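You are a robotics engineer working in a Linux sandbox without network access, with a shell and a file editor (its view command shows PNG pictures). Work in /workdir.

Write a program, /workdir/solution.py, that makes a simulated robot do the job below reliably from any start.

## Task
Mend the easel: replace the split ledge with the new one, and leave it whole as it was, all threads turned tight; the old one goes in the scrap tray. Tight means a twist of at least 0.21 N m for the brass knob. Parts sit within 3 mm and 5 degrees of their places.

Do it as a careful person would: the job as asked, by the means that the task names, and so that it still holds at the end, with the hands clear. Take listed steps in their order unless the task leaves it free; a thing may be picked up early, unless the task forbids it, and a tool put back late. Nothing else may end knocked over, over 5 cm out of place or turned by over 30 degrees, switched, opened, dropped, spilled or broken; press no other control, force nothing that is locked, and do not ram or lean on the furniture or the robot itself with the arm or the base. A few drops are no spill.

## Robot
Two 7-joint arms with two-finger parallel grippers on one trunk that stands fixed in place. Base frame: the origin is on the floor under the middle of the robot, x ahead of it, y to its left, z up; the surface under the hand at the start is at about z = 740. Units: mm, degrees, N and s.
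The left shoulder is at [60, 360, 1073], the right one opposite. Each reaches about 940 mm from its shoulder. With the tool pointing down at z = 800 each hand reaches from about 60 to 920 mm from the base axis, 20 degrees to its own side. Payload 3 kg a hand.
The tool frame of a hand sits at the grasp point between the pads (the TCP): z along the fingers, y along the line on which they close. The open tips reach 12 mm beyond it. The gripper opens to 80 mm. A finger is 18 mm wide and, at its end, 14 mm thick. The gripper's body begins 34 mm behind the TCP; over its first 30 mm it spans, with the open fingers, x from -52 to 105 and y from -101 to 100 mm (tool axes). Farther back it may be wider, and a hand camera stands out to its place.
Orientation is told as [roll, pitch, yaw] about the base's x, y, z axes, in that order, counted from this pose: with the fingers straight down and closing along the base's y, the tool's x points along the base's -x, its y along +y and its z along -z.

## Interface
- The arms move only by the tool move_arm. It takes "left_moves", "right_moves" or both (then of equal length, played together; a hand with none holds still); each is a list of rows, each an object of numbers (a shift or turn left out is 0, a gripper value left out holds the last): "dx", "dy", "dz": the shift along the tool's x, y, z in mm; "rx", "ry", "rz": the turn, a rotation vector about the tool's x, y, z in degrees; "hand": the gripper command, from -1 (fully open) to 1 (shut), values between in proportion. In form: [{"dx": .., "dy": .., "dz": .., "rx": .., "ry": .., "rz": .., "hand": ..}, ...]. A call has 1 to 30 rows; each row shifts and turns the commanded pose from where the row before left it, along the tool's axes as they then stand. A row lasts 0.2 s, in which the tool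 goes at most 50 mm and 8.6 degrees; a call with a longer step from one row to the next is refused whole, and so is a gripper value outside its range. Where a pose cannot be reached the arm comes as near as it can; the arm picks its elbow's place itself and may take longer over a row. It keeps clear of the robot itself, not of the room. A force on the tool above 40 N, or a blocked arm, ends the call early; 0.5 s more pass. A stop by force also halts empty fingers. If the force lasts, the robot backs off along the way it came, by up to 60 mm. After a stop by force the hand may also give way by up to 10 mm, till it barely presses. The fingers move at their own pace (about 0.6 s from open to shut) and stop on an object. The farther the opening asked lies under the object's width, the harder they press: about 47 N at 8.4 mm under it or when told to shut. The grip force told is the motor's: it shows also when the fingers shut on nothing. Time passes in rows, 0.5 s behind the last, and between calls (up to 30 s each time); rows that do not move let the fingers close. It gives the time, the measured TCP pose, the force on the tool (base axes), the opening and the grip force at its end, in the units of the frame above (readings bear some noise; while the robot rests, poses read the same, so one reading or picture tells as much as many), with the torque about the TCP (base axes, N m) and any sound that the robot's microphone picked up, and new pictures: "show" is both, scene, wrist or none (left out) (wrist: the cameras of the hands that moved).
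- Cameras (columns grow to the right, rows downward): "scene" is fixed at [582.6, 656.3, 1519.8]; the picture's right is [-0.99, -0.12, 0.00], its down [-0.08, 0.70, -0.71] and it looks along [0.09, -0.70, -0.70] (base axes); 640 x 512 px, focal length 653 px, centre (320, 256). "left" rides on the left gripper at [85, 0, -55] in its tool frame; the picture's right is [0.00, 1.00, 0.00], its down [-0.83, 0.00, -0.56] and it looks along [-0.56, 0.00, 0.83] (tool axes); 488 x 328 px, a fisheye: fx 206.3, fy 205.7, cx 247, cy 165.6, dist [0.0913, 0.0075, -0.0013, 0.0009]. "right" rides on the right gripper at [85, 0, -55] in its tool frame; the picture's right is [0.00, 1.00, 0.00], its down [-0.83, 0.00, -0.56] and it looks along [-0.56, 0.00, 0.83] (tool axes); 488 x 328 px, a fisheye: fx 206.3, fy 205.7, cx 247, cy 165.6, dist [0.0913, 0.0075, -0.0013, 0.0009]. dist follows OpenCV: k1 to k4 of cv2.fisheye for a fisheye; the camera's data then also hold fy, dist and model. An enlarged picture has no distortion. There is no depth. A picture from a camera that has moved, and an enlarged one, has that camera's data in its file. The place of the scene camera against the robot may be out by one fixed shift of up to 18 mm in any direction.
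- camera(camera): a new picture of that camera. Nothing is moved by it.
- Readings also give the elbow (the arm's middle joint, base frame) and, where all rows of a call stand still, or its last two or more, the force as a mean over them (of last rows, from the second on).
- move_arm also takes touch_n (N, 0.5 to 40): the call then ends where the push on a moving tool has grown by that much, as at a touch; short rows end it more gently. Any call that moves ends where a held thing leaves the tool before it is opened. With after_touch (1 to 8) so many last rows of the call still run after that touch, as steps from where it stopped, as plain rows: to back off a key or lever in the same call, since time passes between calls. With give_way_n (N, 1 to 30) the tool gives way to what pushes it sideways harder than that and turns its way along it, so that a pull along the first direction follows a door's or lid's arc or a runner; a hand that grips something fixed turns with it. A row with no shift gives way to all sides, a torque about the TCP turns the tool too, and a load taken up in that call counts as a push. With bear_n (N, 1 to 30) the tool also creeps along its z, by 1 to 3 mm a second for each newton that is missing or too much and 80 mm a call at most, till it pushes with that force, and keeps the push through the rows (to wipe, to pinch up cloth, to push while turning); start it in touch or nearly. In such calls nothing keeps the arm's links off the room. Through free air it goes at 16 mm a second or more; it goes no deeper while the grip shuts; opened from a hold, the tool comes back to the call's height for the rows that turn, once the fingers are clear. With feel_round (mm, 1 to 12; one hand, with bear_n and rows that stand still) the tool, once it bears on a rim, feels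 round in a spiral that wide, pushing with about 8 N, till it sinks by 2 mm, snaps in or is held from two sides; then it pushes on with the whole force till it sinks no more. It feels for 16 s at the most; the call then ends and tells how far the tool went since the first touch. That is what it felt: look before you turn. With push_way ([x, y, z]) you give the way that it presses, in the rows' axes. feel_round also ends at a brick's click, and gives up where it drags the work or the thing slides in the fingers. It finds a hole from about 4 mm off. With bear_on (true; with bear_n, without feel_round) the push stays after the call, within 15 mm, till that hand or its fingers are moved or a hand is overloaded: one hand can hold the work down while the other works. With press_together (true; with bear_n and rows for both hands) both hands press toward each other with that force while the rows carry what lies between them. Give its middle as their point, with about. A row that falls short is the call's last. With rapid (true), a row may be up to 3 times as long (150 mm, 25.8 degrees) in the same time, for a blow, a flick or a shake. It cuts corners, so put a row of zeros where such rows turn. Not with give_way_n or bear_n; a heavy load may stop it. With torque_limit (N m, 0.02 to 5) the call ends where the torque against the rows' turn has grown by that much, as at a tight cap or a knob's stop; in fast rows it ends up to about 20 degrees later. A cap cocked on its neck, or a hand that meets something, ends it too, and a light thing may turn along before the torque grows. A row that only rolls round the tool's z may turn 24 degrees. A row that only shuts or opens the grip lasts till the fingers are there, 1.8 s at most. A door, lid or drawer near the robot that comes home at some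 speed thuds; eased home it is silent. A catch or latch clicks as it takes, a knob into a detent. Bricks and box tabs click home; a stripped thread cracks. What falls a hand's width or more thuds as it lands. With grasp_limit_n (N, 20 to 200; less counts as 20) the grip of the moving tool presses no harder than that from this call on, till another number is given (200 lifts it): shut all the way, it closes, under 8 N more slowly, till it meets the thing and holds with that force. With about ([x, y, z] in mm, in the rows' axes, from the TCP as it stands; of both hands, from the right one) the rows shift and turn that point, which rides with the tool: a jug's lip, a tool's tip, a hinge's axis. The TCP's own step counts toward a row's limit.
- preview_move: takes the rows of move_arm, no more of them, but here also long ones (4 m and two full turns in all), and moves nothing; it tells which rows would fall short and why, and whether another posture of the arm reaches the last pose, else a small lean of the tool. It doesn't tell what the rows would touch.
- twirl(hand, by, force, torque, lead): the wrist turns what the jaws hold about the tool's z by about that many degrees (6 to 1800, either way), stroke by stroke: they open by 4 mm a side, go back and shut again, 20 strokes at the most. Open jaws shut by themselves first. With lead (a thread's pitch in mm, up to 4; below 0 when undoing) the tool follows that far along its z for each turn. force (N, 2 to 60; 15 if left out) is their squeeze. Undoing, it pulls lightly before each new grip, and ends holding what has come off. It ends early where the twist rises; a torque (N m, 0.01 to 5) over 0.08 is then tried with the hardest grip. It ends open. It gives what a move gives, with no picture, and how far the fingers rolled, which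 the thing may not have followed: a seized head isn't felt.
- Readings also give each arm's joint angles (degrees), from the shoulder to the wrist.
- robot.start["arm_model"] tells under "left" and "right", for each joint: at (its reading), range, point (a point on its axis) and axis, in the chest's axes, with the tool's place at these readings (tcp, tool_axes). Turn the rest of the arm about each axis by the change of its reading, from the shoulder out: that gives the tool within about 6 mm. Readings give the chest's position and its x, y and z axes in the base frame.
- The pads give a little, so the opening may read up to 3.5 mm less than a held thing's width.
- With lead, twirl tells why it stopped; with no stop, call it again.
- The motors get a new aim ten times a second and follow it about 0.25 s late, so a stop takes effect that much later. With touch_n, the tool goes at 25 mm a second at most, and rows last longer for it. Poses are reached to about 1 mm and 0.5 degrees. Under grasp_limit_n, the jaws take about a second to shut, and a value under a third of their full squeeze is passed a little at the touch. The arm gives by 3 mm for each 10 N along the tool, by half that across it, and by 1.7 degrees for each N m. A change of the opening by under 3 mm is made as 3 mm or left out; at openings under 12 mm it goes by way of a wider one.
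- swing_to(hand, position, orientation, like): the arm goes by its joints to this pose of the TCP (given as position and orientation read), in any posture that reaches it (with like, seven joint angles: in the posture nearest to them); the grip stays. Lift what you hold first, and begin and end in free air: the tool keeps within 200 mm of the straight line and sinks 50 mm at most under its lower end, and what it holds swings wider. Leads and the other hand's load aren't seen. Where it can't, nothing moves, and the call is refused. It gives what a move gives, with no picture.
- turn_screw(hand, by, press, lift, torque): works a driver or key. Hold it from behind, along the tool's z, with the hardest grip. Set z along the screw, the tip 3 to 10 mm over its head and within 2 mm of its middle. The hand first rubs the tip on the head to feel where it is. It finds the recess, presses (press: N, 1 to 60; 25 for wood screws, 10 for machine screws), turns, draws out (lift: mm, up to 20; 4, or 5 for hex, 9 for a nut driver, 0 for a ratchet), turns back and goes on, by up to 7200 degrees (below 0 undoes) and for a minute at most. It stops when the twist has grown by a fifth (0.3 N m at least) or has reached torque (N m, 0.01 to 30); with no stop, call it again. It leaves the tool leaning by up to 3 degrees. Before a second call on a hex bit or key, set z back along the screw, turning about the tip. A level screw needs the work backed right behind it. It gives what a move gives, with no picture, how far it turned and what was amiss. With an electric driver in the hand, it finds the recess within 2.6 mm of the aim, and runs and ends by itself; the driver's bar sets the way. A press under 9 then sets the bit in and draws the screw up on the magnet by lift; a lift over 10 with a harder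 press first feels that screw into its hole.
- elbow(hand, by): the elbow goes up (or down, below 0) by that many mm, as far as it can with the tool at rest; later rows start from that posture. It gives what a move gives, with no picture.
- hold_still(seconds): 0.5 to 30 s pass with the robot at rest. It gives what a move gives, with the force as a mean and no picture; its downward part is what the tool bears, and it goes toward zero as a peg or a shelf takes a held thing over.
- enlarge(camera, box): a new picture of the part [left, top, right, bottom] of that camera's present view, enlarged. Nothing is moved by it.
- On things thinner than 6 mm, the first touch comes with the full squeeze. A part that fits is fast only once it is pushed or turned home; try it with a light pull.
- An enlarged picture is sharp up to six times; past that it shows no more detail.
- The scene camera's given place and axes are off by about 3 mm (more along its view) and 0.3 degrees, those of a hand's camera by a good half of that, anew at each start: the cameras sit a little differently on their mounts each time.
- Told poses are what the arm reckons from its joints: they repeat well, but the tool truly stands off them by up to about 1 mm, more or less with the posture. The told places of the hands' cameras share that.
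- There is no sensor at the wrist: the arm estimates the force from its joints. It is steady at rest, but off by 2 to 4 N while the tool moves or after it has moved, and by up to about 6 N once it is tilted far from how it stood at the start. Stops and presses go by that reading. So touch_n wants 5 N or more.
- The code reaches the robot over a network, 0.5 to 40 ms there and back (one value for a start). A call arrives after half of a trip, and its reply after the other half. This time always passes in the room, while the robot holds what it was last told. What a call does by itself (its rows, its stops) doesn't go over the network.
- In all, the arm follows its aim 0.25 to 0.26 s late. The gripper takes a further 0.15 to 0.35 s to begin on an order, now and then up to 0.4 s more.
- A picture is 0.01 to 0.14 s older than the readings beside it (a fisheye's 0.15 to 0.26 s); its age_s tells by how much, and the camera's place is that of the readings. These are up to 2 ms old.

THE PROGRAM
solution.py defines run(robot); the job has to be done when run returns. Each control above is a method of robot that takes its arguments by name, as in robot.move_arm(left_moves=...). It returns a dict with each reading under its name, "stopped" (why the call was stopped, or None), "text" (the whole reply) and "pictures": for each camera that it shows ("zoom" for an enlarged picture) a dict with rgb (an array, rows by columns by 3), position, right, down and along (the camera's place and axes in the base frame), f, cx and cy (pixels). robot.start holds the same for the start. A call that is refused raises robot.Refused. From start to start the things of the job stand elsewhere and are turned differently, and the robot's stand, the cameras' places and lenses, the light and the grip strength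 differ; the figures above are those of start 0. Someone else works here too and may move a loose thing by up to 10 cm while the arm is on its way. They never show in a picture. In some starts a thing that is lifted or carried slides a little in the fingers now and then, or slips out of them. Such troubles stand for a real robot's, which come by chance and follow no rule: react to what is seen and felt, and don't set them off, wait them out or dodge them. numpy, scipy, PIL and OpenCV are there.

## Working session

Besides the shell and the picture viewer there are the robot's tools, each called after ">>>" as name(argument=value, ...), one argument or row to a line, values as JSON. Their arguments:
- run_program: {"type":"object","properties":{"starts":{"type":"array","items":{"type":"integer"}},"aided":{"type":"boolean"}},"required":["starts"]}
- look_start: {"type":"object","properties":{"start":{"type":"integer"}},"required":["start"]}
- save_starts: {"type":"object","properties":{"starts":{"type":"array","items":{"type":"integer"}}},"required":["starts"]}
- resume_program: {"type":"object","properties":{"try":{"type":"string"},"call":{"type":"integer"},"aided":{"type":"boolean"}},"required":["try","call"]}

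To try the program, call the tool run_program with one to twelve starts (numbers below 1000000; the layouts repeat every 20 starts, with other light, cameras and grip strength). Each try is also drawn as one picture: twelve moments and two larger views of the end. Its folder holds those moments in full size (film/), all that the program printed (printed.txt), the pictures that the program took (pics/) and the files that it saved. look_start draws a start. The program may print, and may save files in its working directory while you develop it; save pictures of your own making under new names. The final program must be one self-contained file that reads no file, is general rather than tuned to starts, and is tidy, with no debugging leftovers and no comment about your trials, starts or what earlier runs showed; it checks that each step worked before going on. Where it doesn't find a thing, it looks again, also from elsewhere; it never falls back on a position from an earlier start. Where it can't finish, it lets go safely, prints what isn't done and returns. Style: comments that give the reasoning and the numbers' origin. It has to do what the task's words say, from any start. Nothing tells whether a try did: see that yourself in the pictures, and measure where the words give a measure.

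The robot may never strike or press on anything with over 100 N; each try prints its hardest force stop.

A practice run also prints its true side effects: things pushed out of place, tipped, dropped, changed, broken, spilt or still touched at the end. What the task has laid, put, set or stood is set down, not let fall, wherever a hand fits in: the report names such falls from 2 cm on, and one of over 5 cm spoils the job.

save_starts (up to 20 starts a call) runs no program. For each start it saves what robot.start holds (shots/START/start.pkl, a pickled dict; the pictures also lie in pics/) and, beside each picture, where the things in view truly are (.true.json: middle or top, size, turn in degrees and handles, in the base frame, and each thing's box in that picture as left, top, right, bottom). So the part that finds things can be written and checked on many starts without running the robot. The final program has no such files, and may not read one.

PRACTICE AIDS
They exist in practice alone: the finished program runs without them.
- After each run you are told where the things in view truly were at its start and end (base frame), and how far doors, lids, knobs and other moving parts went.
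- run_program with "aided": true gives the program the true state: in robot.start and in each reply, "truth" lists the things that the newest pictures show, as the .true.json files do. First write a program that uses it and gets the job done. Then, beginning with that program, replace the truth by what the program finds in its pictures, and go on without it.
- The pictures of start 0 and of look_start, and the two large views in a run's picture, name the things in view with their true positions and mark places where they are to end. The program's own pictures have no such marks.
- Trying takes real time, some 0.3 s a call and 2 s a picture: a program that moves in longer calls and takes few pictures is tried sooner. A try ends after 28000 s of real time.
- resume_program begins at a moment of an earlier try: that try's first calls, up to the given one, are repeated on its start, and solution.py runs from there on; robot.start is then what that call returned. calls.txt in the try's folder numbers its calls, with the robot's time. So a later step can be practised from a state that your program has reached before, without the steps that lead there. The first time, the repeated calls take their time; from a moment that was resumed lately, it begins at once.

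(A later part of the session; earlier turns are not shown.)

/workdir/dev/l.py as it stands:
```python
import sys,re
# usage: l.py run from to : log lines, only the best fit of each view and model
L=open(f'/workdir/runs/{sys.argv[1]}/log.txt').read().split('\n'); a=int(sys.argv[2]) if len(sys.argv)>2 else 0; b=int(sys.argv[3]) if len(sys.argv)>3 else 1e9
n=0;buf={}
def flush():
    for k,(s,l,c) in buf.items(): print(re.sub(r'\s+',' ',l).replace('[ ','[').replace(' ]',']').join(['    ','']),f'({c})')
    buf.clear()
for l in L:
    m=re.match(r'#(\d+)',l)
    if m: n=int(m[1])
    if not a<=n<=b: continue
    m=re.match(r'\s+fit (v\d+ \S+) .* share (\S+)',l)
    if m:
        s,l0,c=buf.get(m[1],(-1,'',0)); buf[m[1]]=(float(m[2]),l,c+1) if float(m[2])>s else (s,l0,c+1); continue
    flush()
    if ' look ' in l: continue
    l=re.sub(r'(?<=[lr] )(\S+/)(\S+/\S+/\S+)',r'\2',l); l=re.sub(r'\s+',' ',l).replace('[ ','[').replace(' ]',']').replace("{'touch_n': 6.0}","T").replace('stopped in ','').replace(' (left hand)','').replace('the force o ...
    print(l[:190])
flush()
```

>>> run_program(
  starts=[107,108,110,112,114,115,117,119],
  aided=true,
)

```text
start 107: the program ran to its end; ended at 1879 s after 966 calls; force stops 0; side effects: easel knob0 on the floor; picture: runs/034_start107/film.png
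truly, at the start (base frame, mm): new ledge middle [578.0, 267.0, 760.0], turned 139.0 degrees; little canvas middle [503.0, 35.0, 844.0], turned -90.0 degrees; canvas holder middle [511.0, 35.0, 892.0], turned -90.0 degrees; crown bar middle [522.0, 35.0, 927.0], turned -90.0 degrees; brass knob middle [522.0, 90.0, 945.0], turned -90.0 degrees; brass knob middle [522.0, -20.0, 945.0], turned -90.0 degrees; split ledge middle [511.0, 35.0, 796.0], turned -90.0 degrees; easel scrap top [417.0, -200.0, 753.0], turned -90.0 degrees
truly, at the end (base frame, mm): new ledge middle [504.0, 24.0, 796.0], turned -97.0 degrees; little canvas middle [496.0, 25.0, 844.0], turned -97.0 degrees; canvas holder middle [503.0, 23.0, 892.0], turned -97.0 degrees; crown bar middle [514.0, 22.0, 927.0], turned -97.0 degrees; brass knob middle [-1168.0, 103.0, 14.0], turned -110.0 degrees; brass knob middle [507.0, -32.0, 945.0], turned 165.0 degrees; split ledge middle [421.0, -199.0, 764.0], turned -90.0 degrees; easel scrap top [417.0, -200.0, 753.0], turned -90.0 degrees; scrap tray middle [417.0, -200.0, 763.0], turned -90.0 degrees; easel foot middle [510.0, 23.0, 845.0], turned -97.0 degrees; shirt tray middle [772.0, 555.0, 785.0], turned -90.0 degrees; yellow shirt middle [774.0, 559.0, 776.0], its own corners (two of the hem, then the upper outer ends) [[669.0, 544.0, 746.0], [758.0, 519.0, 746.0], [843.0, 498.0, 752.0], [703.0, 615.0, 745.0]], the middle of its top edge [875.0, 609.0, 752.0], 21% lying open; repair job board middle [477.0, 35.0, 744.0], turned -90.0 degrees; leaflet middle [829.0, 75.0, 873.0], turned -94.0 degrees
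rec new ledge 1 0.63 loo [55, 232, 11] [-0.0, -0.0, 1.0] #33
TUMBLE new ledge 73 # 47
rec new ledge 2 0.65 loo [-83, 306, 24] [1.0, -0.0, 0.0] #57
rec new ledge 1 0.71 loo [-120, 198, 80] [0.0, -1.0, 0.0] #97
rec new ledge 1 0.64 loo [-110, 201, 11] [0.0, -0.0, 1.0] #137
Trying again: the new ledge was no longer where it had been seen.
rec new ledge 2 0.62 loo [-58, 134, 12] [0.0, -0.0, 1.0] #157
TUMBLE left knob 55 # 308
rec left knob 14 0.0 los [-65, 289, 137] [-0.8, 0.0, 0.6] #382
   TRUTH [([-1689, 65, -735], 90), ([1, -54, 196], 0)]
FAILED left knob the left knob wasn't found lying so that it can be taken # 382
TUMBLE right knob 76 # 508
rec right knob 2 0.74 loo [-28, 290, 11] [0.0, 0.9, 0.5] #518
rec right knob 1 0.9 loo [-44, 381, 13] [-0.0, -0.0, 1.0] #541
twist
Trying again: the right knob was no longer where it had been seen.
twist -0.06(24) 0.13(24) 0.44(8) 0.32(8)
real 2966 cpu 458 calls 966 offs [0.3, 1.4, 0.6, 0.6]

start 108: the program ran to its end; ended at 1678 s after 684 calls; force stops 0; side effects: none; picture: runs/034_start108/film.png
truly, at the start (base frame, mm): new ledge middle [703.0, 201.0, 760.0], turned -170.0 degrees; little canvas middle [653.0, 35.0, 844.0], turned -90.0 degrees; canvas holder middle [661.0, 35.0, 892.0], turned -90.0 degrees; crown bar middle [672.0, 35.0, 927.0], turned -90.0 degrees; brass knob middle [672.0, 90.0, 945.0], turned -90.0 degrees; brass knob middle [672.0, -20.0, 945.0], turned -90.0 degrees; split ledge middle [661.0, 35.0, 796.0], turned -90.0 degrees; easel scrap top [567.0, -200.0, 753.0], turned -90.0 degrees; scrap tray middle [567.0, -200.0, 763.0], turned -90.0 degrees
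truly, at the end (base frame, mm): new ledge middle [805.0, 264.0, 757.0], turned 85.0 degrees; little canvas middle [512.0, 35.0, 794.0], turned -90.0 degrees; canvas holder middle [522.0, 365.0, 756.0], turned -90.0 degrees; crown bar middle [513.0, 196.0, 755.0], turned -90.0 degrees; brass knob middle [683.0, 416.0, 761.0], turned 22.0 degrees; brass knob middle [603.0, 416.0, 761.0], turned 154.0 degrees; split ledge middle [569.0, -198.0, 764.0], turned -90.0 degrees; easel scrap top [567.0, -199.0, 753.0], turned -90.0 degrees; scrap tray middle [567.0, -199.0, 763.0], turned -90.0 degrees; easel foot middle [666.0, 32.0, 845.0], turned -90.0 degrees; shirt tray middle [922.0, 555.0, 785.0], turned -90.0 degrees; yellow shirt middle [924.0, 559.0, 776.0], its own corners (two of the hem, then the upper outer ends) [[819.0, 544.0, 746.0], [908.0, 519.0, 746.0], [993.0, 498.0, 752.0], [853.0, 615.0, 745.0]], the middle of its top edge [1025.0, 609.0, 752.0], 21% lying open; leaflet middle [946.0, 100.0, 873.0], turned -90.0 degrees; repair job board middle [627.0, 36.0, 744.0], turned -90.0 degrees
rec new ledge 1 0.74 loo [31, 166, 11] [-0.0, -0.0, 1.0] #34
TUMBLE left knob 70 # 148
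rec left knob 2 0.83 loo [-140, 287, 13] [0.0, 0.9, 0.5] #158
rec left knob 1 0.94 loo [-1, 392, 11] [0.0, 0.0, 1.0] #182
TUMBLE right knob 60 # 310
rec right knob 2 0.93 loo [-103, 291, 13] [0.0, 0.0, -1.0] #320
Trying again: the right knob slipped out of the fingers.
rec right knob 2 0.74 loo [-89, 334, 12] [0.0, 0.9, 0.5] #376
rec right knob 1 0.94 loo [-97, 381, 12] [0.0, 0.0, 1.0] #399
TUMBLE split ledge 73 # 504
rec split ledge 3 0.75 loo [44, -222, 11] [0.0, -0.0, -1.0] #518
Trying again: the new ledge slipped out of the fingers.
rec new ledge 18 0.0 los [-24, 87, 226] [-0.0, 0.0, 1.0] #681
   TRUTH [([134, 231, 8], 12)]
FAILED new ledge the new ledge wasn't found lying so that it can be taken # 681
real 2514 cpu 641 calls 684 offs None

start 110: the program ran to its end; ended at 1269 s after 654 calls; force stops 0; side effects: easel knob1 on the floor; picture: runs/034_start110/film.png
truly, at the start (base frame, mm): new ledge middle [674.0, 201.0, 760.0], turned -80.0 degrees; little canvas middle [553.0, -15.0, 844.0], turned -90.0 degrees; canvas holder middle [561.0, -15.0, 892.0], turned -90.0 degrees; crown bar middle [572.0, -15.0, 927.0], turned -90.0 degrees; brass knob middle [572.0, 40.0, 945.0], turned -90.0 degrees; brass knob middle [572.0, -70.0, 945.0], turned -90.0 degrees; split ledge middle [561.0, -15.0, 796.0], turned -90.0 degrees; easel scrap top [467.0, -250.0, 753.0], turned -90.0 degrees; scrap tray middle [467.0, -250.0, 763.0], turned -90.0 degrees
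truly, at the end (base frame, mm): new ledge middle [560.0, -16.0, 796.0], turned -89.0 degrees; little canvas middle [552.0, -15.0, 844.0], turned -89.0 degrees; canvas holder middle [560.0, -15.0, 892.0], turned -89.0 degrees; crown bar middle [571.0, -15.0, 927.0], turned -90.0 degrees; brass knob middle [608.0, -201.0, 762.0], turned 84.0 degrees; brass knob middle [341.0, 957.0, 14.0], turned -96.0 degrees; split ledge middle [472.0, -248.0, 764.0], turned -89.0 degrees; easel scrap top [467.0, -250.0, 753.0], turned -90.0 degrees; scrap tray middle [467.0, -250.0, 763.0], turned -90.0 degrees; easel foot middle [566.0, -15.0, 845.0], turned -89.0 degrees; shirt tray middle [822.0, 505.0, 785.0], turned -90.0 degrees; yellow shirt middle [824.0, 509.0, 776.0], its own corners (two of the hem, then the upper outer ends) [[719.0, 494.0, 746.0], [807.0, 469.0, 746.0], [893.0, 448.0, 752.0], [753.0, 565.0, 745.0]], the middle of its top edge [925.0, 560.0, 752.0], 21% lying open; repair job board middle [527.0, -14.0, 744.0], turned -90.0 degrees; leaflet middle [880.0, -55.0, 873.0], turned -97.0 degrees
rec new ledge 1 0.65 loo [103, 216, 11] [0.0, 0.0, 1.0] #33
TUMBLE left knob 78 # 153
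rec left knob 6 0.78 loo [-234, 275, 3] [0.0, 0.9, 0.5] #183
Trying again: the left arm fell short of its aim.
Trying again: the left arm fell short of its aim.
Trying again: the left arm fell short of its aim.
Trying again: the left arm fell short of its aim.
FAILED left knob the left arm fell short of its aim # 210
Trying again: the left arm fell short of its aim.
Trying again: the left arm fell short of its aim.
Trying again: the left arm fell short of its aim.
TUMBLE right knob 74 # 341
rec right knob 15 0.0 los [-63, 289, 139] [-1.0, 0.0, 0.3] #421
   TRUTH [([33, -189, 13], 61), ([-218, 972, -735], 90)]
FAILED right knob the right knob wasn't found lying so that it can be taken # 421
TUMBLE crown bar 62 # 456
rec crown bar 1 0.89 loo [-89, 302, 5] [0.0, 0.0, 1.0] #460
real 1979 cpu 291 calls 654 offs [1.0, 0.5, 0.5, 0.3]

start 112: the program ran to its end; ended at 1579 s after 802 calls; force stops 0; side effects: none; picture: runs/034_start112/film.png
truly, at the start (base frame, mm): new ledge middle [708.0, 229.0, 760.0], turned -152.0 degrees; little canvas middle [602.0, 35.0, 844.0], turned -90.0 degrees; canvas holder middle [611.0, 35.0, 892.0], turned -90.0 degrees; crown bar middle [622.0, 35.0, 927.0], turned -90.0 degrees; brass knob middle [622.0, 90.0, 945.0], turned -90.0 degrees; brass knob middle [622.0, -20.0, 945.0], turned -90.0 degrees; split ledge middle [611.0, 35.0, 796.0], turned -90.0 degrees; easel scrap top [517.0, -200.0, 753.0], turned -90.0 degrees; scrap tray middle [517.0, -200.0, 763.0], turned -90.0 degrees
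truly, at the end (base frame, mm): new ledge middle [615.0, 29.0, 796.0], turned -89.0 degrees; little canvas middle [607.0, 28.0, 844.0], turned -89.0 degrees; canvas holder middle [615.0, 28.0, 892.0], turned -89.0 degrees; crown bar middle [626.0, 29.0, 927.0], turned -89.0 degrees; brass knob middle [479.0, 506.0, 753.0], turned 43.0 degrees; brass knob middle [627.0, -26.0, 945.0], turned -59.0 degrees; split ledge middle [521.0, -201.0, 764.0], turned -91.0 degrees; easel scrap top [517.0, -200.0, 753.0], turned -90.0 degrees; scrap tray middle [517.0, -200.0, 763.0], turned -90.0 degrees; easel foot middle [621.0, 29.0, 845.0], turned -89.0 degrees; shirt tray middle [872.0, 555.0, 785.0], turned -90.0 degrees; yellow shirt middle [874.0, 559.0, 776.0], its own corners (two of the hem, then the upper outer ends) [[768.0, 544.0, 746.0], [857.0, 519.0, 746.0], [943.0, 498.0, 752.0], [803.0, 615.0, 745.0]], the middle of its top edge [975.0, 610.0, 752.0], 21% lying open; repair job board middle [577.0, 35.0, 744.0], turned -90.0 degrees; leaflet middle [961.0, 58.0, 873.0], turned -91.0 degrees
rec new ledge 1 0.57 loo [85, 194, 11] [-0.0, -0.0, 1.0] #33
TUMBLE new ledge 66 # 48
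rec new ledge 1 0.59 loo [-90, 292, 11] [0.0, -0.0, 1.0] #52
TUMBLE left knob 68 # 186
rec left knob 15 0.0 los [-66, 290, 138] [-0.9, -0.0, 0.4] #262
   TRUTH [([-147, 470, 4], 180), ([1, -54, 196], 0)]
FAILED left knob the left knob wasn't found lying so that it can be taken # 262
TUMBLE canvas holder 68 # 428
rec canvas holder 1 0.78 loo [-76, 318, 8] [-0.1, 0.0, 1.0] #432
twist -0.03(24) 0.21(24) 0.26(8)
real 2361 cpu 377 calls 802 offs [0.2, 1.1, 1.4, 0.1]

start 114: the program ran to its end; ended at 1586 s after 671 calls; force stops 0; side effects: none; picture: runs/034_start114/film.png
truly, at the start (base frame, mm): new ledge middle [646.0, 102.0, 759.0], turned 74.0 degrees; little canvas middle [502.0, 35.0, 844.0], turned -90.0 degrees; canvas holder middle [511.0, 35.0, 892.0], turned -90.0 degrees; crown bar middle [522.0, 35.0, 927.0], turned -90.0 degrees; brass knob middle [522.0, 90.0, 945.0], turned -90.0 degrees; brass knob middle [522.0, -20.0, 945.0], turned -90.0 degrees; split ledge middle [511.0, 35.0, 796.0], turned -90.0 degrees; easel scrap top [417.0, -200.0, 753.0], turned -90.0 degrees
truly, at the end (base frame, mm): new ledge middle [646.0, 102.0, 759.0], turned 74.0 degrees; little canvas middle [362.0, 36.0, 794.0], turned -90.0 degrees; canvas holder middle [361.0, 365.0, 756.0], turned -90.0 degrees; crown bar middle [362.0, 195.0, 755.0], turned -90.0 degrees; brass knob middle [532.0, 415.0, 761.0], turned -117.0 degrees; brass knob middle [453.0, 417.0, 761.0], turned -2.0 degrees; split ledge middle [513.0, 33.0, 796.0], turned -89.0 degrees; easel scrap top [417.0, -200.0, 753.0], turned -90.0 degrees; scrap tray middle [417.0, -200.0, 763.0], turned -90.0 degrees; easel foot middle [519.0, 33.0, 845.0], turned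 -90.0 degrees; shirt tray middle [772.0, 555.0, 785.0], turned -90.0 degrees; yellow shirt middle [774.0, 559.0, 776.0], its own corners (two of the hem, then the upper outer ends) [[668.0, 544.0, 746.0], [757.0, 519.0, 746.0], [843.0, 498.0, 752.0], [703.0, 615.0, 745.0]], the middle of its top edge [875.0, 610.0, 752.0], 21% lying open; repair job board middle [477.0, 35.0, 744.0], turned -90.0 degrees; leaflet middle [840.0, -46.0, 873.0], turned -97.0 degrees
rec new ledge 1 0.54 loo [123, 67, 12] [0.2, 0.0, 1.0] #34
TUMBLE left knob 69 # 147
rec left knob 2 0.93 loo [-144, 291, 11] [0.0, 0.0, 1.0] #157
Trying again: the left knob slipped out of the fingers.
rec left knob 1 0.87 loo [20, 367, 13] [0.0, 0.0, -1.0] #173
rec left knob 1 0.79 loo [23, 388, 12] [0.0, 0.9, 0.5] #211
rec left knob 1 0.92 loo [10, 380, 12] [0.0, -0.0, 1.0] #249
TUMBLE crown bar 57 # 407
rec crown bar 1 0.81 loo [-91, 301, 6] [0.0, 0.0, 1.0] #411
TUMBLE canvas holder 58 # 466
rec canvas holder 1 0.82 loo [-76, 297, 7] [-0.1, 0.0, 1.0] #470
Trying again: the canvas holder slipped out of the fingers.
rec canvas holder 1 0.81 loo [-148, 328, 9] [-0.2, 0.0, 1.0] #484
Trying again: the split ledge slipped out of the fingers.
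rec split ledge 18 0.0 los [-11, 0, 116] [-0.0, 0.0, 1.0] #670
   TRUTH [([-12, 1, 46], 0)]
FAILED split ledge the split ledge wasn't found lying so that it can be taken # 670
real 2426 cpu 602 calls 671 offs None

start 115: the program ran to its end; ended at 1376 s after 730 calls; force stops 0; side effects: none; picture: runs/034_start115/film.png
truly, at the start (base frame, mm): new ledge middle [588.0, 209.0, 760.0], turned -39.0 degrees; little canvas middle [552.0, 35.0, 844.0], turned -90.0 degrees; canvas holder middle [561.0, 35.0, 892.0], turned -90.0 degrees; crown bar middle [572.0, 35.0, 927.0], turned -90.0 degrees; brass knob middle [572.0, 90.0, 945.0], turned -90.0 degrees; brass knob middle [572.0, -20.0, 945.0], turned -90.0 degrees; split ledge middle [561.0, 35.0, 796.0], turned -90.0 degrees; easel scrap top [467.0, -200.0, 753.0], turned -90.0 degrees; scrap tray middle [467.0, -200.0, 763.0], turned -90.0 degrees; easel foot middle [567.0, 35.0, 845.0], turned -90.0 degrees
truly, at the end (base frame, mm): new ledge middle [560.0, 34.0, 796.0], turned -88.0 degrees; little canvas middle [552.0, 35.0, 844.0], turned -88.0 degrees; canvas holder middle [405.0, 316.0, 759.0], turned -43.0 degrees; crown bar middle [412.0, 136.0, 755.0], turned -90.0 degrees; brass knob middle [582.0, 415.0, 761.0], turned 68.0 degrees; brass knob middle [502.0, 416.0, 761.0], turned -8.0 degrees; split ledge middle [469.0, -202.0, 764.0], turned -90.0 degrees; easel scrap top [467.0, -200.0, 753.0], turned -90.0 degrees; scrap tray middle [467.0, -200.0, 763.0], turned -90.0 degrees; easel foot middle [565.0, 35.0, 845.0], turned -88.0 degrees; shirt tray middle [822.0, 555.0, 785.0], turned -90.0 degrees; yellow shirt middle [824.0, 559.0, 776.0], its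 own corners (two of the hem, then the upper outer ends) [[718.0, 544.0, 746.0], [807.0, 519.0, 746.0], [893.0, 498.0, 752.0], [753.0, 615.0, 745.0]], the middle of its top edge [925.0, 610.0, 752.0], 21% lying open; repair job board middle [527.0, 34.0, 744.0], turned -90.0 degrees; leaflet middle [910.0, 68.0, 873.0], turned -89.0 degrees
rec new ledge 1 0.68 loo [16, 173, 12] [0.0, -0.0, 1.0] #35
TUMBLE left knob 62 # 158
rec left knob 2 0.86 loo [-104, 285, 13] [0.0, 0.0, -1.0] #168
rec left knob 1 0.74 loo [14, 394, 13] [0.0, 0.9, 0.5] #207
rec left knob 1 0.91 loo [10, 381, 13] [0.0, 0.0, 1.0] #228
TUMBLE canvas holder 80 # 403
rec canvas holder 2 0.81 loo [-156, 289, 17] [0.3, -0.0, -1.0] #413
Trying again: something was in the way to the canvas holder.
Trying again: something was in the way to the canvas holder.
Trying again: something was in the way to the canvas holder.
Trying again: the hand had no room at the canvas holder.
rec canvas holder 1 0.77 loo [-156, 287, 11] [0.0, 0.0, -1.0] #482
Trying again: the hand had no room at the canvas holder.
FAILED canvas holder the hand had no room at the canvas holder # 502
TUMBLE split ledge 56 # 558
rec split ledge 1 0.72 loo [-18, -232, 11] [0.0, -0.0, 1.0] #562
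Trying again: the crown bar stopped +16 mm from the height of its seat.
Trying again: the crown bar stopped +18 mm from the height of its seat.
Trying again: the crown bar stopped +19 mm from the height of its seat.
Trying again: the crown bar stopped +20 mm from the height of its seat.
Trying again: the crown bar stopped +20 mm from the height of its seat.
FAILED crown bar the crown bar stopped +20 mm from the height of its seat # 719
real 2183 cpu 348 calls 730 offs [0.2, 1.9]

start 117: the program ran to its end; ended at 1320 s after 711 calls; force stops 0; side effects: easel knob1 was dropped, not set down; easel canvas was dropped, not set down; easel split was dropped, not set down; picture: runs/034_start117/film.png
truly, at the start (base frame, mm): new ledge middle [612.0, 240.0, 760.0], turned 62.0 degrees; little canvas middle [602.0, 35.0, 844.0], turned -90.0 degrees; canvas holder middle [611.0, 35.0, 892.0], turned -90.0 degrees; crown bar middle [622.0, 35.0, 927.0], turned -90.0 degrees; brass knob middle [622.0, 90.0, 945.0], turned -90.0 degrees; brass knob middle [622.0, -20.0, 945.0], turned -90.0 degrees; split ledge middle [611.0, 35.0, 796.0], turned -90.0 degrees; easel scrap top [517.0, -200.0, 753.0], turned -90.0 degrees; scrap tray middle [517.0, -200.0, 763.0], turned -90.0 degrees; easel foot middle [617.0, 35.0, 845.0], turned -90.0 degrees; leaflet middle [916.0, -1.0, 873.0], turned -75.0 degrees; repair job board middle [577.0, 35.0, 744.0], turned -90.0 degrees
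truly, at the end (base frame, mm): new ledge middle [610.0, 34.0, 796.0], turned -88.0 degrees; little canvas middle [735.0, 127.0, 757.0], turned -76.0 degrees; canvas holder middle [581.0, 356.0, 756.0], turned 180.0 degrees; crown bar middle [462.0, 65.0, 755.0], turned -90.0 degrees; brass knob middle [631.0, 416.0, 761.0], turned 162.0 degrees; brass knob middle [550.0, 416.0, 761.0], turned 178.0 degrees; split ledge middle [521.0, -198.0, 764.0], turned -90.0 degrees; easel scrap top [517.0, -199.0, 753.0], turned -90.0 degrees; scrap tray middle [517.0, -199.0, 763.0], turned -90.0 degrees; easel foot middle [617.0, 34.0, 845.0], turned -88.0 degrees; shirt tray middle [872.0, 555.0, 785.0], turned -90.0 degrees; yellow shirt middle [874.0, 559.0, 776.0], its own corners (two of the hem, then the upper outer ends) [[768.0, 544.0, 746.0], [857.0, 519.0, 746.0], [943.0, 498.0, 752.0], [803.0, 615.0, 745.0]], the middle of its top edge [975.0, 610.0, 752.0], 21% lying open; repair job board middle [577.0, 36.0, 744.0], turned -90.0 degrees; leaflet middle [916.0, -1.0, 873.0], turned -75.0 degrees
rec new ledge 1 0.62 loo [-10, 205, 11] [-0.0, 0.0, 1.0] #33
TUMBLE new ledge 61 # 48
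rec new ledge 1 0.71 loo [-106, 295, 12] [0.0, 0.0, 1.0] #52
TUMBLE right knob 65 # 297
rec right knob 2 0.86 loo [-174, 357, 12] [0.0, 0.0, -1.0] #307
Trying again: the right knob slipped out of the fingers.
rec right knob 1 0.9 loo [-36, 342, 12] [0.0, 0.0, -1.0] #337
rec right knob 1 0.76 loo [-72, 373, 12] [0.0, 0.9, 0.5] #375
Trying again: the right knob slipped out of the fingers.
rec right knob 1 0.93 loo [-44, 292, 12] [0.0, 0.0, 1.0] #422
TUMBLE split ledge 74 # 528
rec split ledge 2 0.83 loo [14, -236, 9] [0.0, 0.0, -1.0] #538
Trying again: the canvas slipped out of the fingers.
rec canvas 16 0.0 los [-47, 25, 260] [-0.0, 0.0, 1.0] #709
   TRUTH [([118, 88, 8], 90)]
FAILED canvas the canvas wasn't found lying so that it can be taken # 709
real 2024 cpu 269 calls 711 offs [0.2]

start 119: the program ran to its end; ended at 1788 s after 892 calls; force stops 1, the hardest at 40 N; side effects: easel split was dropped, not set down; picture: runs/034_start119/film.png
truly, at the start (base frame, mm): new ledge middle [579.0, 216.0, 760.0], turned -30.0 degrees; little canvas middle [603.0, 35.0, 844.0], turned -90.0 degrees; canvas holder middle [611.0, 35.0, 892.0], turned -90.0 degrees; crown bar middle [622.0, 35.0, 927.0], turned -90.0 degrees; brass knob middle [622.0, 90.0, 945.0], turned -90.0 degrees; brass knob middle [622.0, -20.0, 945.0], turned -90.0 degrees; split ledge middle [611.0, 35.0, 796.0], turned -90.0 degrees; easel scrap top [517.0, -200.0, 753.0], turned -90.0 degrees; scrap tray middle [517.0, -200.0, 763.0], turned -90.0 degrees; easel foot middle [617.0, 35.0, 845.0], turned -90.0 degrees; repair job board middle [577.0, 35.0, 744.0], turned -90.0 degrees
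truly, at the end (base frame, mm): new ledge middle [580.0, 217.0, 760.0], turned -30.0 degrees; little canvas middle [462.0, 36.0, 794.0], turned -90.0 degrees; canvas holder middle [471.0, 364.0, 756.0], turned -90.0 degrees; crown bar middle [461.0, 195.0, 755.0], turned -90.0 degrees; brass knob middle [632.0, 416.0, 761.0], turned -19.0 degrees; brass knob middle [552.0, 415.0, 761.0], turned -105.0 degrees; split ledge middle [635.0, -156.0, 760.0], turned -90.0 degrees; easel scrap top [517.0, -199.0, 753.0], turned -90.0 degrees; scrap tray middle [517.0, -199.0, 763.0], turned -90.0 degrees; easel foot middle [620.0, 36.0, 845.0], turned -88.0 degrees; shirt tray middle [872.0, 555.0, 785.0], turned -90.0 degrees; yellow shirt middle [874.0, 559.0, 776.0], its own corners (two of the hem, then the upper outer ends) [[769.0, 544.0, 746.0], [858.0, 519.0, 746.0], [943.0, 498.0, 752.0], [803.0, 615.0, 745.0]], the middle of its top edge [975.0, 609.0, 752.0], 21% lying open; leaflet middle [920.0, -53.0, 873.0], turned -103.0 degrees; repair job board middle [577.0, 36.0, 744.0], turned -90.0 degrees
ying again: the right arm stopped: stopped in row 9 (right hand): the held thing left the tool; the commanded pose is now the measured one.
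Trying again: the split ledge was no longer where it had been seen.
Trying again: the split ledge was no longer where it had been seen.
Trying again: the split ledge was no longer where it had been seen.
Trying again: the split ledge was no longer where it had been seen.
Trying again: the split ledge was no longer where it had been seen.
Trying again: the split ledge was no longer where it had been seen.
Trying again: the split ledge was no longer where it had been seen.
Trying again: the split ledge was no longer where it had been seen.
Trying again: the split ledge was no longer where it had been seen.
Trying again: the split ledge was no longer where it had been seen.
Trying again: the split ledge was no longer where it had been seen.
Trying again: the split ledge was no longer where it had been seen.
Trying again: the split ledge was no longer where it had been seen.
Trying again: the split ledge was no longer where it had been seen.
Trying again: the split ledge was no longer where it had been seen.
Trying again: the split ledge was no longer where it had been seen.
Trying again: the split ledge was no longer where it had been seen.
Trying again: the split ledge was no longer where it had been seen.
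Trying again: the split ledge was no longer where it had been seen.
Trying again: the split ledge was no longer where it had been seen.
Trying again: the split ledge was no longer where it had been seen.
Trying again: the split ledge was no longer where it had been seen.
Trying again: the split ledge was no longer where it had been seen.
Trying again: the split ledge was no longer where it had been seen.
Trying again: the split ledge was no longer where it had been seen.
Trying again: the split ledge was no longer where it had been seen.
Trying again: the split ledge was no longer where it had been seen.
Trying again: the split ledge was no longer where it had been seen.
Trying again: the split ledge was no longer where it had been seen.
Trying again: the split ledge was no longer where it had been seen.
Trying again: the split ledge was no longer where it had been seen.
Trying again: the split ledge was no longer where it had been seen.
Trying again: the split ledge was no longer where it had been seen.
FAILED split ledge the split ledge was no longer where it had been seen # 888
real 2586 cpu 416 calls 892 offs None
```

```bash
cd /workdir/runs; for d in 0[12][0-9]_* 03[0-9]_*; do if [ -f $d/printed.txt ]; then n=$(grep -c "slipped out\|left the tool" $d/printed.txt); dr=$(grep -c "^DROP" $d/printed.txt); echo -n "$d:$n$([ $dr -gt 0 ] && echo "(D$dr)") "; fi; done | sed 's/_start/s/g' | fold -w 200; echo; grep -n "left the tool" 034_*/log.txt | sed 's#/_play/_call2##; s/stopped in //' | sed -E 's/ +/ /g' | cut -c1-250
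```

```text
010s8:0 011s8:0 012s8:0 013s14:0 013s4:0 013s5:0 014s14:1 014s4:0 014s5:0 014s8:0 015s14:1 015s4:3 015s5:0 015s8:0 016s0:0 016s14:0 016s2:0 016s4:0 016s5:0 016s7:0 017s11:0 017s15:0 017s18:0 017s2:0 0
17s7:0 017s9:0 018s11:0 018s18:0 018s2:0 018s9:0 019s2:0 020s11:0 020s2:2 020s5:0 021s1:0 021s10:1 021s15:1 021s18:0 021s19:0 021s2:0 022s15:0 023s15:0 024s11:0 024s12:0 024s13:1 024s16:1 024s17:0 024
s3:0 024s6:0 024s9:0 025s16:0 026s11:0 026s13:0 026s16:1 026s5:0 027s20:0 027s21:0 027s23:0 027s24:0 027s25:0 027s27:0 027s28:0 027s30:0 027s33:0 027s34:0 027s36:0 027s39:0 028s25:0 029s1:1(D1) 029s10
:2(D2) 029s12:1(D1) 029s13:0(D2) 029s2:5(D4) 029s24:1 029s3:2(D2) 029s4:1 029s6:1(D1) 029s7:3(D3) 029s8:2(D2) 029s9:3(D3) 030s100:5(D5) 030s101:3(D2) 030s102:7(D7) 030s103:4(D4) 030s105:3(D3) 030s106:
3(D3) 031s0:0 031s5:0 032s107:0 032s108:0 032s110:0 032s112:0 033s107:0 034s107:0 034s108:2 034s110:0 034s112:0 034s114:3 034s115:0 034s117:3 034s119:2 
034_start108/log.txt:790:#365 662s l _do/_again/take_off/pick_squarely/park/set_down/go/travel/move [596.4 401.3 819. ] [ 0.1 5.9 54.7] F[-0.3 0.9 0.3] Tz 0.09 w0.0 g26.3 q7 25 STOP row 8 (left hand): the held thing left the tool; the commanded pose 
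034_start108/log.txt:1324:#551 1073s l _do/put_on/lower_onto_seat/line_up/see_easel/go_to_look/go/travel/move [646.6 131.7 991.7] [ -0.3 0.5 -133.8] F[-0.9 -0.2 0.3] Tz 0.05 w9.2 g0.1 q7 -112 STOP row 6 (left hand): the held thing left the tool; the 
034_start114/log.txt:382:#168 314s l _do/_again/take_off/park/set_down/go/travel/move [532. 414.6 817.8] [ -0.3 -0.3 -89.8] F[-0.8 0.2 0. ] Tz 0.08 w0.0 g28.4 q7 -113 STOP row 7 (left hand): the held thing left the tool; the commanded pose is now the
034_start114/log.txt:1039:#480 859s l _do/_again/take_off/park/set_down/go/travel/move [365.6 364.6 821.1] [ -9.4 -0.3 -90.3] F[0.5 1.4 0.3] Tz -0.02 w37.3 g0.2 q7 -91 STOP row 5 (left hand): the held thing left the tool; the commanded pose is now th
034_start114/log.txt:1195:#544 997s r _do/scrap/pick/lift/draw_off/feel_to/move {'touch_n': 6.0} [505.4 24.1 881.7] [ 0.1 -0.3 90.5] F[ 0.5 -1.5 -0.8] Tz -0.24 w0.0 g28.0 q7 -41 el[ 236.9 -267.9 1331.9] STOP row 16 (right hand): the held thing left t
034_start117/log.txt:669:#332 593s l _do/_again/take_off/pick_squarely/pick/lift/withdraw/rise/move [570.3 375.6 812.2] [0. 0. 0.1] F[-0.7 -0.3 1.4] Tz -0.22 w0.0 g28.8 q7 -16 STOP row 4 (left hand): the held thing left the tool; the commanded pose i
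034_start117/log.txt:855:#416 737s l _do/_again/take_off/pick_squarely/pick/lift/withdraw/rise/move [572.5 326.3 815.5] [ 0.1 -16.2 -179.8] F[-0.5 -1.5 0.2] Tz -0.12 w0.0 g28.8 q7 -174 STOP row 4 (left hand): the held thing left the tool; the command
034_start117/log.txt:1321:#596 1131s l _do/put_on/lower_onto_seat/line_up/see_easel/go_to_look/go/travel/move [ 572.5 66.9 1034.4] [ 0. 0.2 -88.4] F[-1.6 -0.9 1.1] Tz -0.13 w0.0 g27.2 q7 -55 STOP row 6 (left hand): the held thing left the tool; the c
034_start119/log.txt:681:#340 608s l _do/_again/take_off/pick_squarely/park/set_down/go/travel/move [540.3 349.5 818.5] [ 0. 0.6 -123.9] F[ 0.3 -1.4 0.6] Tz 0.09 w0.0 g32.6 q7 -124 STOP row 10 (left hand): the held thing left the tool; the commanded 
034_start119/log.txt:1627:#615 1218s r _do/_again/_tumble/pick/reach_round/find/see_easel/guesses/hunt/overview/hover/go_to_look/go/travel/move [ 626.6 -162.4 975. ] [-0.1 -0.3 90.5] F[-0.1 1.6 -1. ] Tz -0.19 w29.3 g41.6 q7 -58 el[ 236. -375. 1347.9]
```

```bash
cd /workdir; head -30 runs/034_start119/printed.txt | cut -c1-200
```

```text
rec new ledge 3 0.54 loo [-42, 182, 11] [0.0, 0.0, 1.0] #48
TUMBLE right knob 59 # 285
rec right knob 2 0.85 loo [-94, 290, 13] [0.0, 0.0, -1.0] #295
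Trying again: the right knob slipped out of the fingers.
rec right knob 14 0.73 loo [-47, 326, 13] [0.0, 1.0, 0.0] #424
rec right knob 1 0.95 loo [-86, 379, 13] [0.0, 0.0, 1.0] #465
TUMBLE canvas holder 71 # 535
rec canvas holder 1 0.8 loo [-89, 299, 13] [-0.1, -0.1, 1.0] #539
Trying again: the right arm stopped: stopped in row 1 (right hand): the force on the tool passed its limit at 40 N (the readings are from after the stop); the commanded pose is now the measured one.
Trying again: the right arm stopped: stopped in row 9 (right hand): the held thing left the tool; the commanded pose is now the measured one.
Trying again: the split ledge was no longer where it had been seen.
Trying again: the split ledge was no longer where it had been seen.
Trying again: the split ledge was no longer where it had been seen.
Trying again: the split ledge was no longer where it had been seen.
Trying again: the split ledge was no longer where it had been seen.
Trying again: the split ledge was no longer where it had been seen.
Trying again: the split ledge was no longer where it had been seen.
Trying again: the split ledge was no longer where it had been seen.
Trying again: the split ledge was no longer where it had been seen.
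Trying again: the split ledge was no longer where it had been seen.
Trying again: the split ledge was no longer where it had been seen.
Trying again: the split ledge was no longer where it had been seen.
Trying again: the split ledge was no longer where it had been seen.
Trying again: the split ledge was no longer where it had been seen.
Trying again: the split ledge was no longer where it had been seen.
Trying again: the split ledge was no longer where it had been seen.
Trying again: the split ledge was no longer where it had been seen.
Trying again: the split ledge was no longer where it had been seen.
Trying again: the split ledge was no longer where it had been seen.
Trying again: the split ledge was no longer where it had been seen.
```

```bash
cd /workdir; c() { python3 dev/l.py $1 $2 $3 | sed 's#/_play/_call2##; s#/_call2##' | cut -c1-${4:-175}; }; c 034_start119 590 632 | head -70
```

```text
#590 1162s r move [605.3 29.5 1004.3] [-0.4 0.3 92.1] F[0.5 0.6 0.3] Tz -0.12 w80.0 g0.0 q7 -42 el[277. -304.9 1309.9] 
     fit v591 EASEL [625.54 38.47 749.2] [0. 0. 1.63] share 0.67 moved [0.85 0.72 0.] (1)
#592 1163s r set_fingers [605.4 29.6 1004.5] [-0.4 0.2 92.] F[0.6 0.7 0.5] Tz -0.13 w48.1 g0.0 q7 -42 el[278. -304.9 1310.1] 
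#593 1165s r move [605.1 30.4 927.6] [0. 0.1 91.5] F[-0.7 0.5 -0.2] Tz -0.18 w48.1 g0.0 q7 -39 el[300. -299. 1286.] 
#594 1170s r move T [605.8 29.8 820.] [0. 0.1 91.5] F[-0.4 0.1 0.6] Tz -0.21 w48.1 g0.0 q7 -35 el[332.9 -288.9 1237.] 
#595 1172s r move T [606. 30.8 812.3] [-0.1 0. 91.5] F[-0.5 1.3 3.2] Tz -0.1 w48.1 g0.0 q7 -35 el[335.9 -287.1 1232.1] 
     fit v596 LEDGE [625.75 38.68 783.66] [0. 0. 1.69] share 0.68 moved [0.21 0.21 -1.54] (3)
 ends v596 LEDGE 0.73
#597 1173s r move T [605.9 30.1 812.3] [0.1 -0.1 92.1] F[-0.9 1.7 5.9] Tz -0.1 w47.9 g0.1 q7 -36 el[336.3 -287.9 1232.1] 
#598 1174s r set_fingers [607. 29.1 812.5] [0. 0.1 91.7] F[-1.1 -0.7 2.6] Tz -0.16 w39.1 g0.0 q7 -36 el[336.3 -287.9 1232.1] STOP row 1 (right hand): the force on the tool pas
#599 1176s r move [606.5 29. 927.] [0. 0.1 91.7] F[-0.4 0.2 -2.1] Tz -0.25 w29.8 g2.5 q7 -40 el[301. -301.1 1286.] 
#600 1177s r move [606.3 29.6 1004.3] [0. -0.4 91.7] F[-0.2 -0.2 -1.8] Tz -0.3 w29.8 g2.6 q7 -42 el[278. -304. 1309.8] 
     fit v601 EASEL [626.32 37.61 749.2] [0. 0. 1.63] share 0.08 moved [0.78 -0.86 0.] (3)
#602 1182s r move [625.8 38.5 968.2] [0. 0. 90.3] F[-2.4 -1.9 8.2] Tz 0.15 w30.2 g7.8 q7 -40 el[302. -295. 1283.2] 
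     fit v603 EASEL [602.56 32.08 749.2] [0. 0. 3.55] share 0.18 moved [-0.97 -0.39 0.] (10)
#604 1186s r move [625.8 38. 970.7] [0.2 0.1 90.3] F[-0.1 0.5 -1.3] Tz -0.05 w30.2 g7.8 q7 -40 el[301.1 -294.8 1284.1] 
#605 1190s r move [625.3 38.5 975.7] [0.1 0.1 179.6] F[-1. 0.4 0.3] Tz -0.08 w30.2 g8.2 q7 -123 el[321. -322.1 1264.9] 
     fit v606 EASEL [629.46 -72.56 749.2] [0. 0. 1.3] share 0.31 moved [-0.08 2.97 0.] (10)
#607 1196s r move [607.6 28.4 1004.9] [-0.1 -0.1 91.8] F[-1.5 0.6 -0.1] Tz 0.05 w30.2 g7.8 q7 -42 el[278.9 -305.7 1309.] 
     fit v608 EASEL [625.99 37.14 749.2] [0. 0. 1.39] share 0.07 moved [-0.56 -0.16 0.] (3)
#609 1200s r move [606.5 28.5 1004.7] [-0.1 -0.1 91.9] F[-1.4 0.2 0.3] Tz 0.0 w30.2 g8.7 q7 -42 el[278.9 -305.7 1309.] 
     fit v610 EASEL [627.44 37.09 749.2] [0. 0. 1.78] share 0.07 moved [0.88 -0.2 0.] (3)
#611 1206s r move [625.7 39.1 975.2] [-0.1 0.3 -0.1] F[-1.2 -1.2 0.2] Tz -0.14 w30.2 g7.9 q7 45 el[281. -270. 1296.] 
     fit v612 EASEL [626.08 32.03 749.2] [0. 0. 1.61] share 0.13 moved [0.54 1.56 0.] (10)
#613 1213s r move [625.5 70.1 975.3] [0. 0.1 89.5] F[-0.3 -0.7 -0.9] Tz -0.07 w30.2 g8.1 q7 -37 el[307.9 -278. 1269.2] 
     fit v614 EASEL [497.71 348.45 749.2] [0. 0. 0.18] share 0.23 moved [-3.82 -0.02 0.] (9)
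#615 1218s r move [626.6 -162.4 975.] [-0.1 -0.3 90.5] F[-0.1 1.6 -1.] Tz -0.19 w29.3 g41.6 q7 -58 el[236. -375. 1347.9] STOP row 9 (right hand): the held thing left the tool;
#616 1220s r set_fingers [626.7 -162.3 975.] [-0.1 -0.3 90.5] F[-0.1 1.6 -0.2] Tz -0.18 w47.3 g0.1 q7 -58 el[236. -375. 1347.9] ['heard: thud']
#617 1222s r move [605.4 30. 1003.8] [-0.1 -0.2 91.3] F[-1.2 -1. -0.3] Tz -0.12 w47.3 g0.2 q7 -41 el[279.9 -307. 1309.1] 
     fit v618 EASEL [626.07 37.78 749.2] [0. 0. 1.89] share 0.45 moved [0.53 -0.69 0.] (3)
#619 1225s r set_fingers [605.5 29.7 1003.8] [-0.1 -0.3 91.4] F[-1.2 -1. -0.3] Tz -0.12 w47.3 g0.1 q7 -41 el[279.9 -307. 1309.1] 
#620 1227s r move [606.3 28.6 927.6] [0. 0.2 91.9] F[-1. 0.4 -0.5] Tz -0.11 w47.3 g0.0 q7 -39 el[304.1 -304.9 1282.9] 
#621 1232s r move T [606.5 29.3 820.7] [0. 0.2 91.9] F[-0.3 0.2 0.6] Tz -0.17 w47.3 g0.0 q7 -36 el[335.1 -291.1 1235.1] 
#622 1234s r move T [606.6 28.9 811.7] [0. 0.2 91.9] F[0.1 -0.4 1.] Tz -0.03 w47.3 g0.1 q7 -35 el[337.1 -288.9 1230.9] 
     fit v623 LEDGE [627.97 30.52 784.74] [0. 0. 1.8] share 0.19 moved [-0.1 -0.26 -0.46] (5)
#624 1237s r move [606.7 27.9 927.1] [0. 0.2 91.9] F[-0.8 -0.4 -1.] Tz -0.2 w47.3 g0.0 q7 -39 el[303.8 -306.1 1283.] 
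#625 1238s r move [606.4 29.4 1003.5] [0. -0.3 91.8] F[-0.6 1.3 -0.3] Tz -0.15 w47.3 g0.0 q7 -41 el[282. -308.9 1307.] 
     fit v626 EASEL [625.51 37.78 749.2] [0. 0. 1.78] share 0.47 moved [-0.56 0.01 0.] (3)
#627 1242s r set_fingers [606.3 29.3 1003.3] [0. -0.2 91.8] F[-0.6 1.3 -0.2] Tz -0.17 w47.3 g0.1 q7 -41 el[282. -308.9 1307.] 
#628 1243s r move [605.6 28.6 928.] [0. -0.2 91.9] F[-0.4 -0.9 0.7] Tz -0.12 w47.3 g0.0 q7 -39 el[302.1 -305. 1285.] 
#629 1249s r move T [605.5 29.1 820.4] [0.2 0.2 91.9] F[-0.7 1.3 0.7] Tz -0.19 w47.3 g0.1 q7 -35 el[335. -292. 1235.1] 
#630 1251s r move T [606.3 29.7 813.2] [0. -0.3 91.9] F[-1. 0.9 0.8] Tz -0.16 w47.3 g0.1 q7 -35 el[337.1 -292.1 1230.9] 
     fit v631 LEDGE [627.87 30.92 785.29] [0. 0. 1.83] share 0.22 moved [0.36 0.13 0.09] (5)
#632 1254s r move [605.9 30. 927.1] [0. -0.2 91.9] F[-0.4 -0.8 -0.6] Tz -0.19 w47.3 g0.1 q7 -39 el[303.1 -304. 1284.] 
```

```bash
cd /workdir; c() { python3 dev/l.py $1 $2 $3 | sed 's#/_play/_call2##; s#/_call2##' | cut -c1-${4:-175}; }; c 034_start114 536 566 | head -60
```

```text
     fit v536 EASEL [524.97 33.55 749.6] [0. 0. 0.39] share 0.56 moved [0.62 0.98 0.] (3)
#537 982s r set_fingers [503.4 24.9 1003.6] [0.2 0.1 90.2] F[0.2 -1.1 -1.6] Tz -0.04 w48.0 g0.0 q7 -45 el[182. -287.1 1366.9] 
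#538 984s r move [504.9 25.3 928.5] [-0.2 0. 90.7] F[1.1 -0.7 -1.1] Tz -0.28 w48.0 g0.0 q7 -42 el[214. -275.8 1347.9] 
#539 989s r move T [504.8 25.8 820.4] [0.3 0.2 90.2] F[1.6 -1. -1.9] Tz -0.08 w48.0 g0.1 q7 -37 el[265. -251.1 1303.1] 
#540 991s r move T [504.8 25.3 812.6] [0.1 -0.2 90.5] F[1.5 -1.7 -1.6] Tz -0.19 w48.0 g0.1 q7 -37 el[268. -249.9 1300.1] 
     fit v541 LEDGE [525.39 32.21 785.81] [0. 0. 0.37] share 0.68 moved [0.46 2.21 -1.97] (3)
 ends v541 LEDGE 0.63
#542 992s r move T [506.2 24.1 812.6] [0.1 -0.2 90.5] F[1.5 -1.4 -1.2] Tz -0.22 w48.0 g0.0 q7 -38 el[268.2 -250.9 1299.9] 
#543 994s r set_fingers [505.7 24.2 812.5] [0.2 -0.2 90.5] F[-2. -0.1 -2.2] Tz -0.23 w29.3 g35.9 q7 -38 el[268. -251.2 1299.1] 
#544 997s r move T [505.4 24.1 881.7] [0.1 -0.3 90.5] F[0.5 -1.5 -0.8] Tz -0.24 w0.0 g28.0 q7 -41 el[236.9 -267.9 1331.9] STOP row 16 (right hand): the held thing left the too
!! scrap Setback('the split ledge slipped out of the fingers')
#545 998s r set_fingers [505.4 24.1 881.7] [0.1 -0.3 90.5] F[0.7 -1.4 -0.9] Tz -0.23 w18.0 g0.1 q7 -41 el[236.9 -267.9 1331.9] 
#546 1000s r move [505.7 24.2 927.9] [0.1 -0.3 90.5] F[0.4 -1.8 -3.] Tz -0.21 w18.0 g0.0 q7 -43 el[215.1 -277. 1348.1] 
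== scrap split ledge
== recover right split ledge
#547 1001s r move [494.4 33.4 1015.4] [-0.2 0.1 90.5] F[0.7 -0.7 -1.] Tz -0.23 w18.0 g0.0 q7 -44 el[175.1 -287.1 1370.] 
     fit v548 EASEL [524.37 32.05 749.6] [0. 0. 0.58] share 0.46 moved [-0.6 -1.5 0.] (3)
     fit v548 LEDGE [524.88 32.44 785.6] [0. 0. 1.01] share 0.84 moved [0.51 0.39 0.] (140)
#549 1022s r move [513.8 32.3 926.7] [0.2 0.2 90.] F[1.6 -0.7 -1.] Tz -0.21 w18.0 g0.1 q7 -41 el[223.9 -272.1 1341.] 
#551 1023s r move [513.7 32. 954.4] [0.2 0.2 90.] F[1.9 -0.7 -0.7] Tz -0.26 w18.0 g0.1 q7 -42 el[212.1 -277. 1350.2] 
#552 1026s r move [513.6 31.7 954.2] [-0.3 0.2 -180.] F[2.5 0.2 -1.9] Tz -0.29 w18.0 g0.1 q7 -128 el[226.1 -295.1 1346.] 
     fit v550 LEDGE [525.5 26.63 805.43] [177.96 1.29 -24.58] share 0.63 moved [0.79 0.52 -1.92] (20)
 ends v550 LEDGE 0.73
 ends v553 LEDGE 0.14
 confirm split ledge guess [0.24 0.4 36.82] [0.7 0.48 0.5] -> [1.06 -5.43 55.72] [178.13 0.43 -24.43] share 0.00 borne True
#554 1050s r move [513.2 31.6 954.1] [0.2 0. 89.7] F[2. -0.1 -0.8] Tz 0.02 w18.0 g0.1 q7 -42 el[210.8 -277. 1350.] 
#555 1050s r move [514.3 32.4 927.6] [0.1 0. 90.2] F[1. -1.4 -0.9] Tz -0.12 w18.0 g0.1 q7 -42 el[223.8 -272.9 1341.8] 
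#557 1052s r move [513.9 32.7 954.7] [0.2 0. 90.2] F[0.3 -0.3 -1.6] Tz -0.28 w18.0 g0.0 q7 -43 el[211.9 -277. 1350.1] 
#558 1055s r move [514.1 31.8 952.9] [0.1 0.4 -180.] F[1.2 -1.9 -2.] Tz -0.14 w18.0 g0.1 q7 -128 el[227. -294.1 1345.9] 
     fit v556 LEDGE [525.52 26.27 804.38] [-179.55 -1.25 12.11] share 0.62 moved [-1.13 0.19 -3.35] (20)
 ends v556 LEDGE 0.70
 ends v559 LEDGE 0.10
 confirm split ledge guess [0.15 0.35 37.06] [0.56 0.68 0.49] -> [1.1 -5.79 54.82] [-179.49 -0.31 12.05] share 0.00 borne True
#560 1078s r move [554.6 32.6 1014.6] [0.2 -0.1 90.6] F[1.2 -0.7 -0.6] Tz -0.18 w18.0 g0.0 q7 -46 el[218. -280. 1348.1] 
     fit v561 EASEL [524.89 31.86 749.6] [0. 0. 1.16] share 0.46 moved [0.52 -0.19 0.] (3)
     fit v561 LEDGE [524.6 31.69 785.6] [0. 0. 1.29] share 0.81 moved [-0.29 -0.18 0.] (140)
#562 1102s r move [512.2 25.9 927.5] [0.2 -0.1 90.2] F[0.4 0.1 -0.3] Tz 0.01 w18.0 g0.1 q7 -42 el[221.1 -276.1 1344.] 
#564 1103s r move [512.2 26.5 971.6] [0.2 -0.1 90.2] F[1.1 -1.4 -1.4] Tz -0.28 w18.0 g0.0 q7 -44 el[202. -283. 1357.2] 
#565 1106s r move [513.4 27.1 972.2] [0.1 0.2 179.6] F[1. -1.4 -1.3] Tz -0.36 w18.0 g0.0 q7 -130 el[215.1 -296.1 1353.2] 
#566 1107s r move [512.4 27.4 954.1] [0.1 0.2 -179.9] F[0.6 -1.5 -1.4] Tz -0.28 w18.0 g0.0 q7 -129 el[223.1 -295.1 1349.] 
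```

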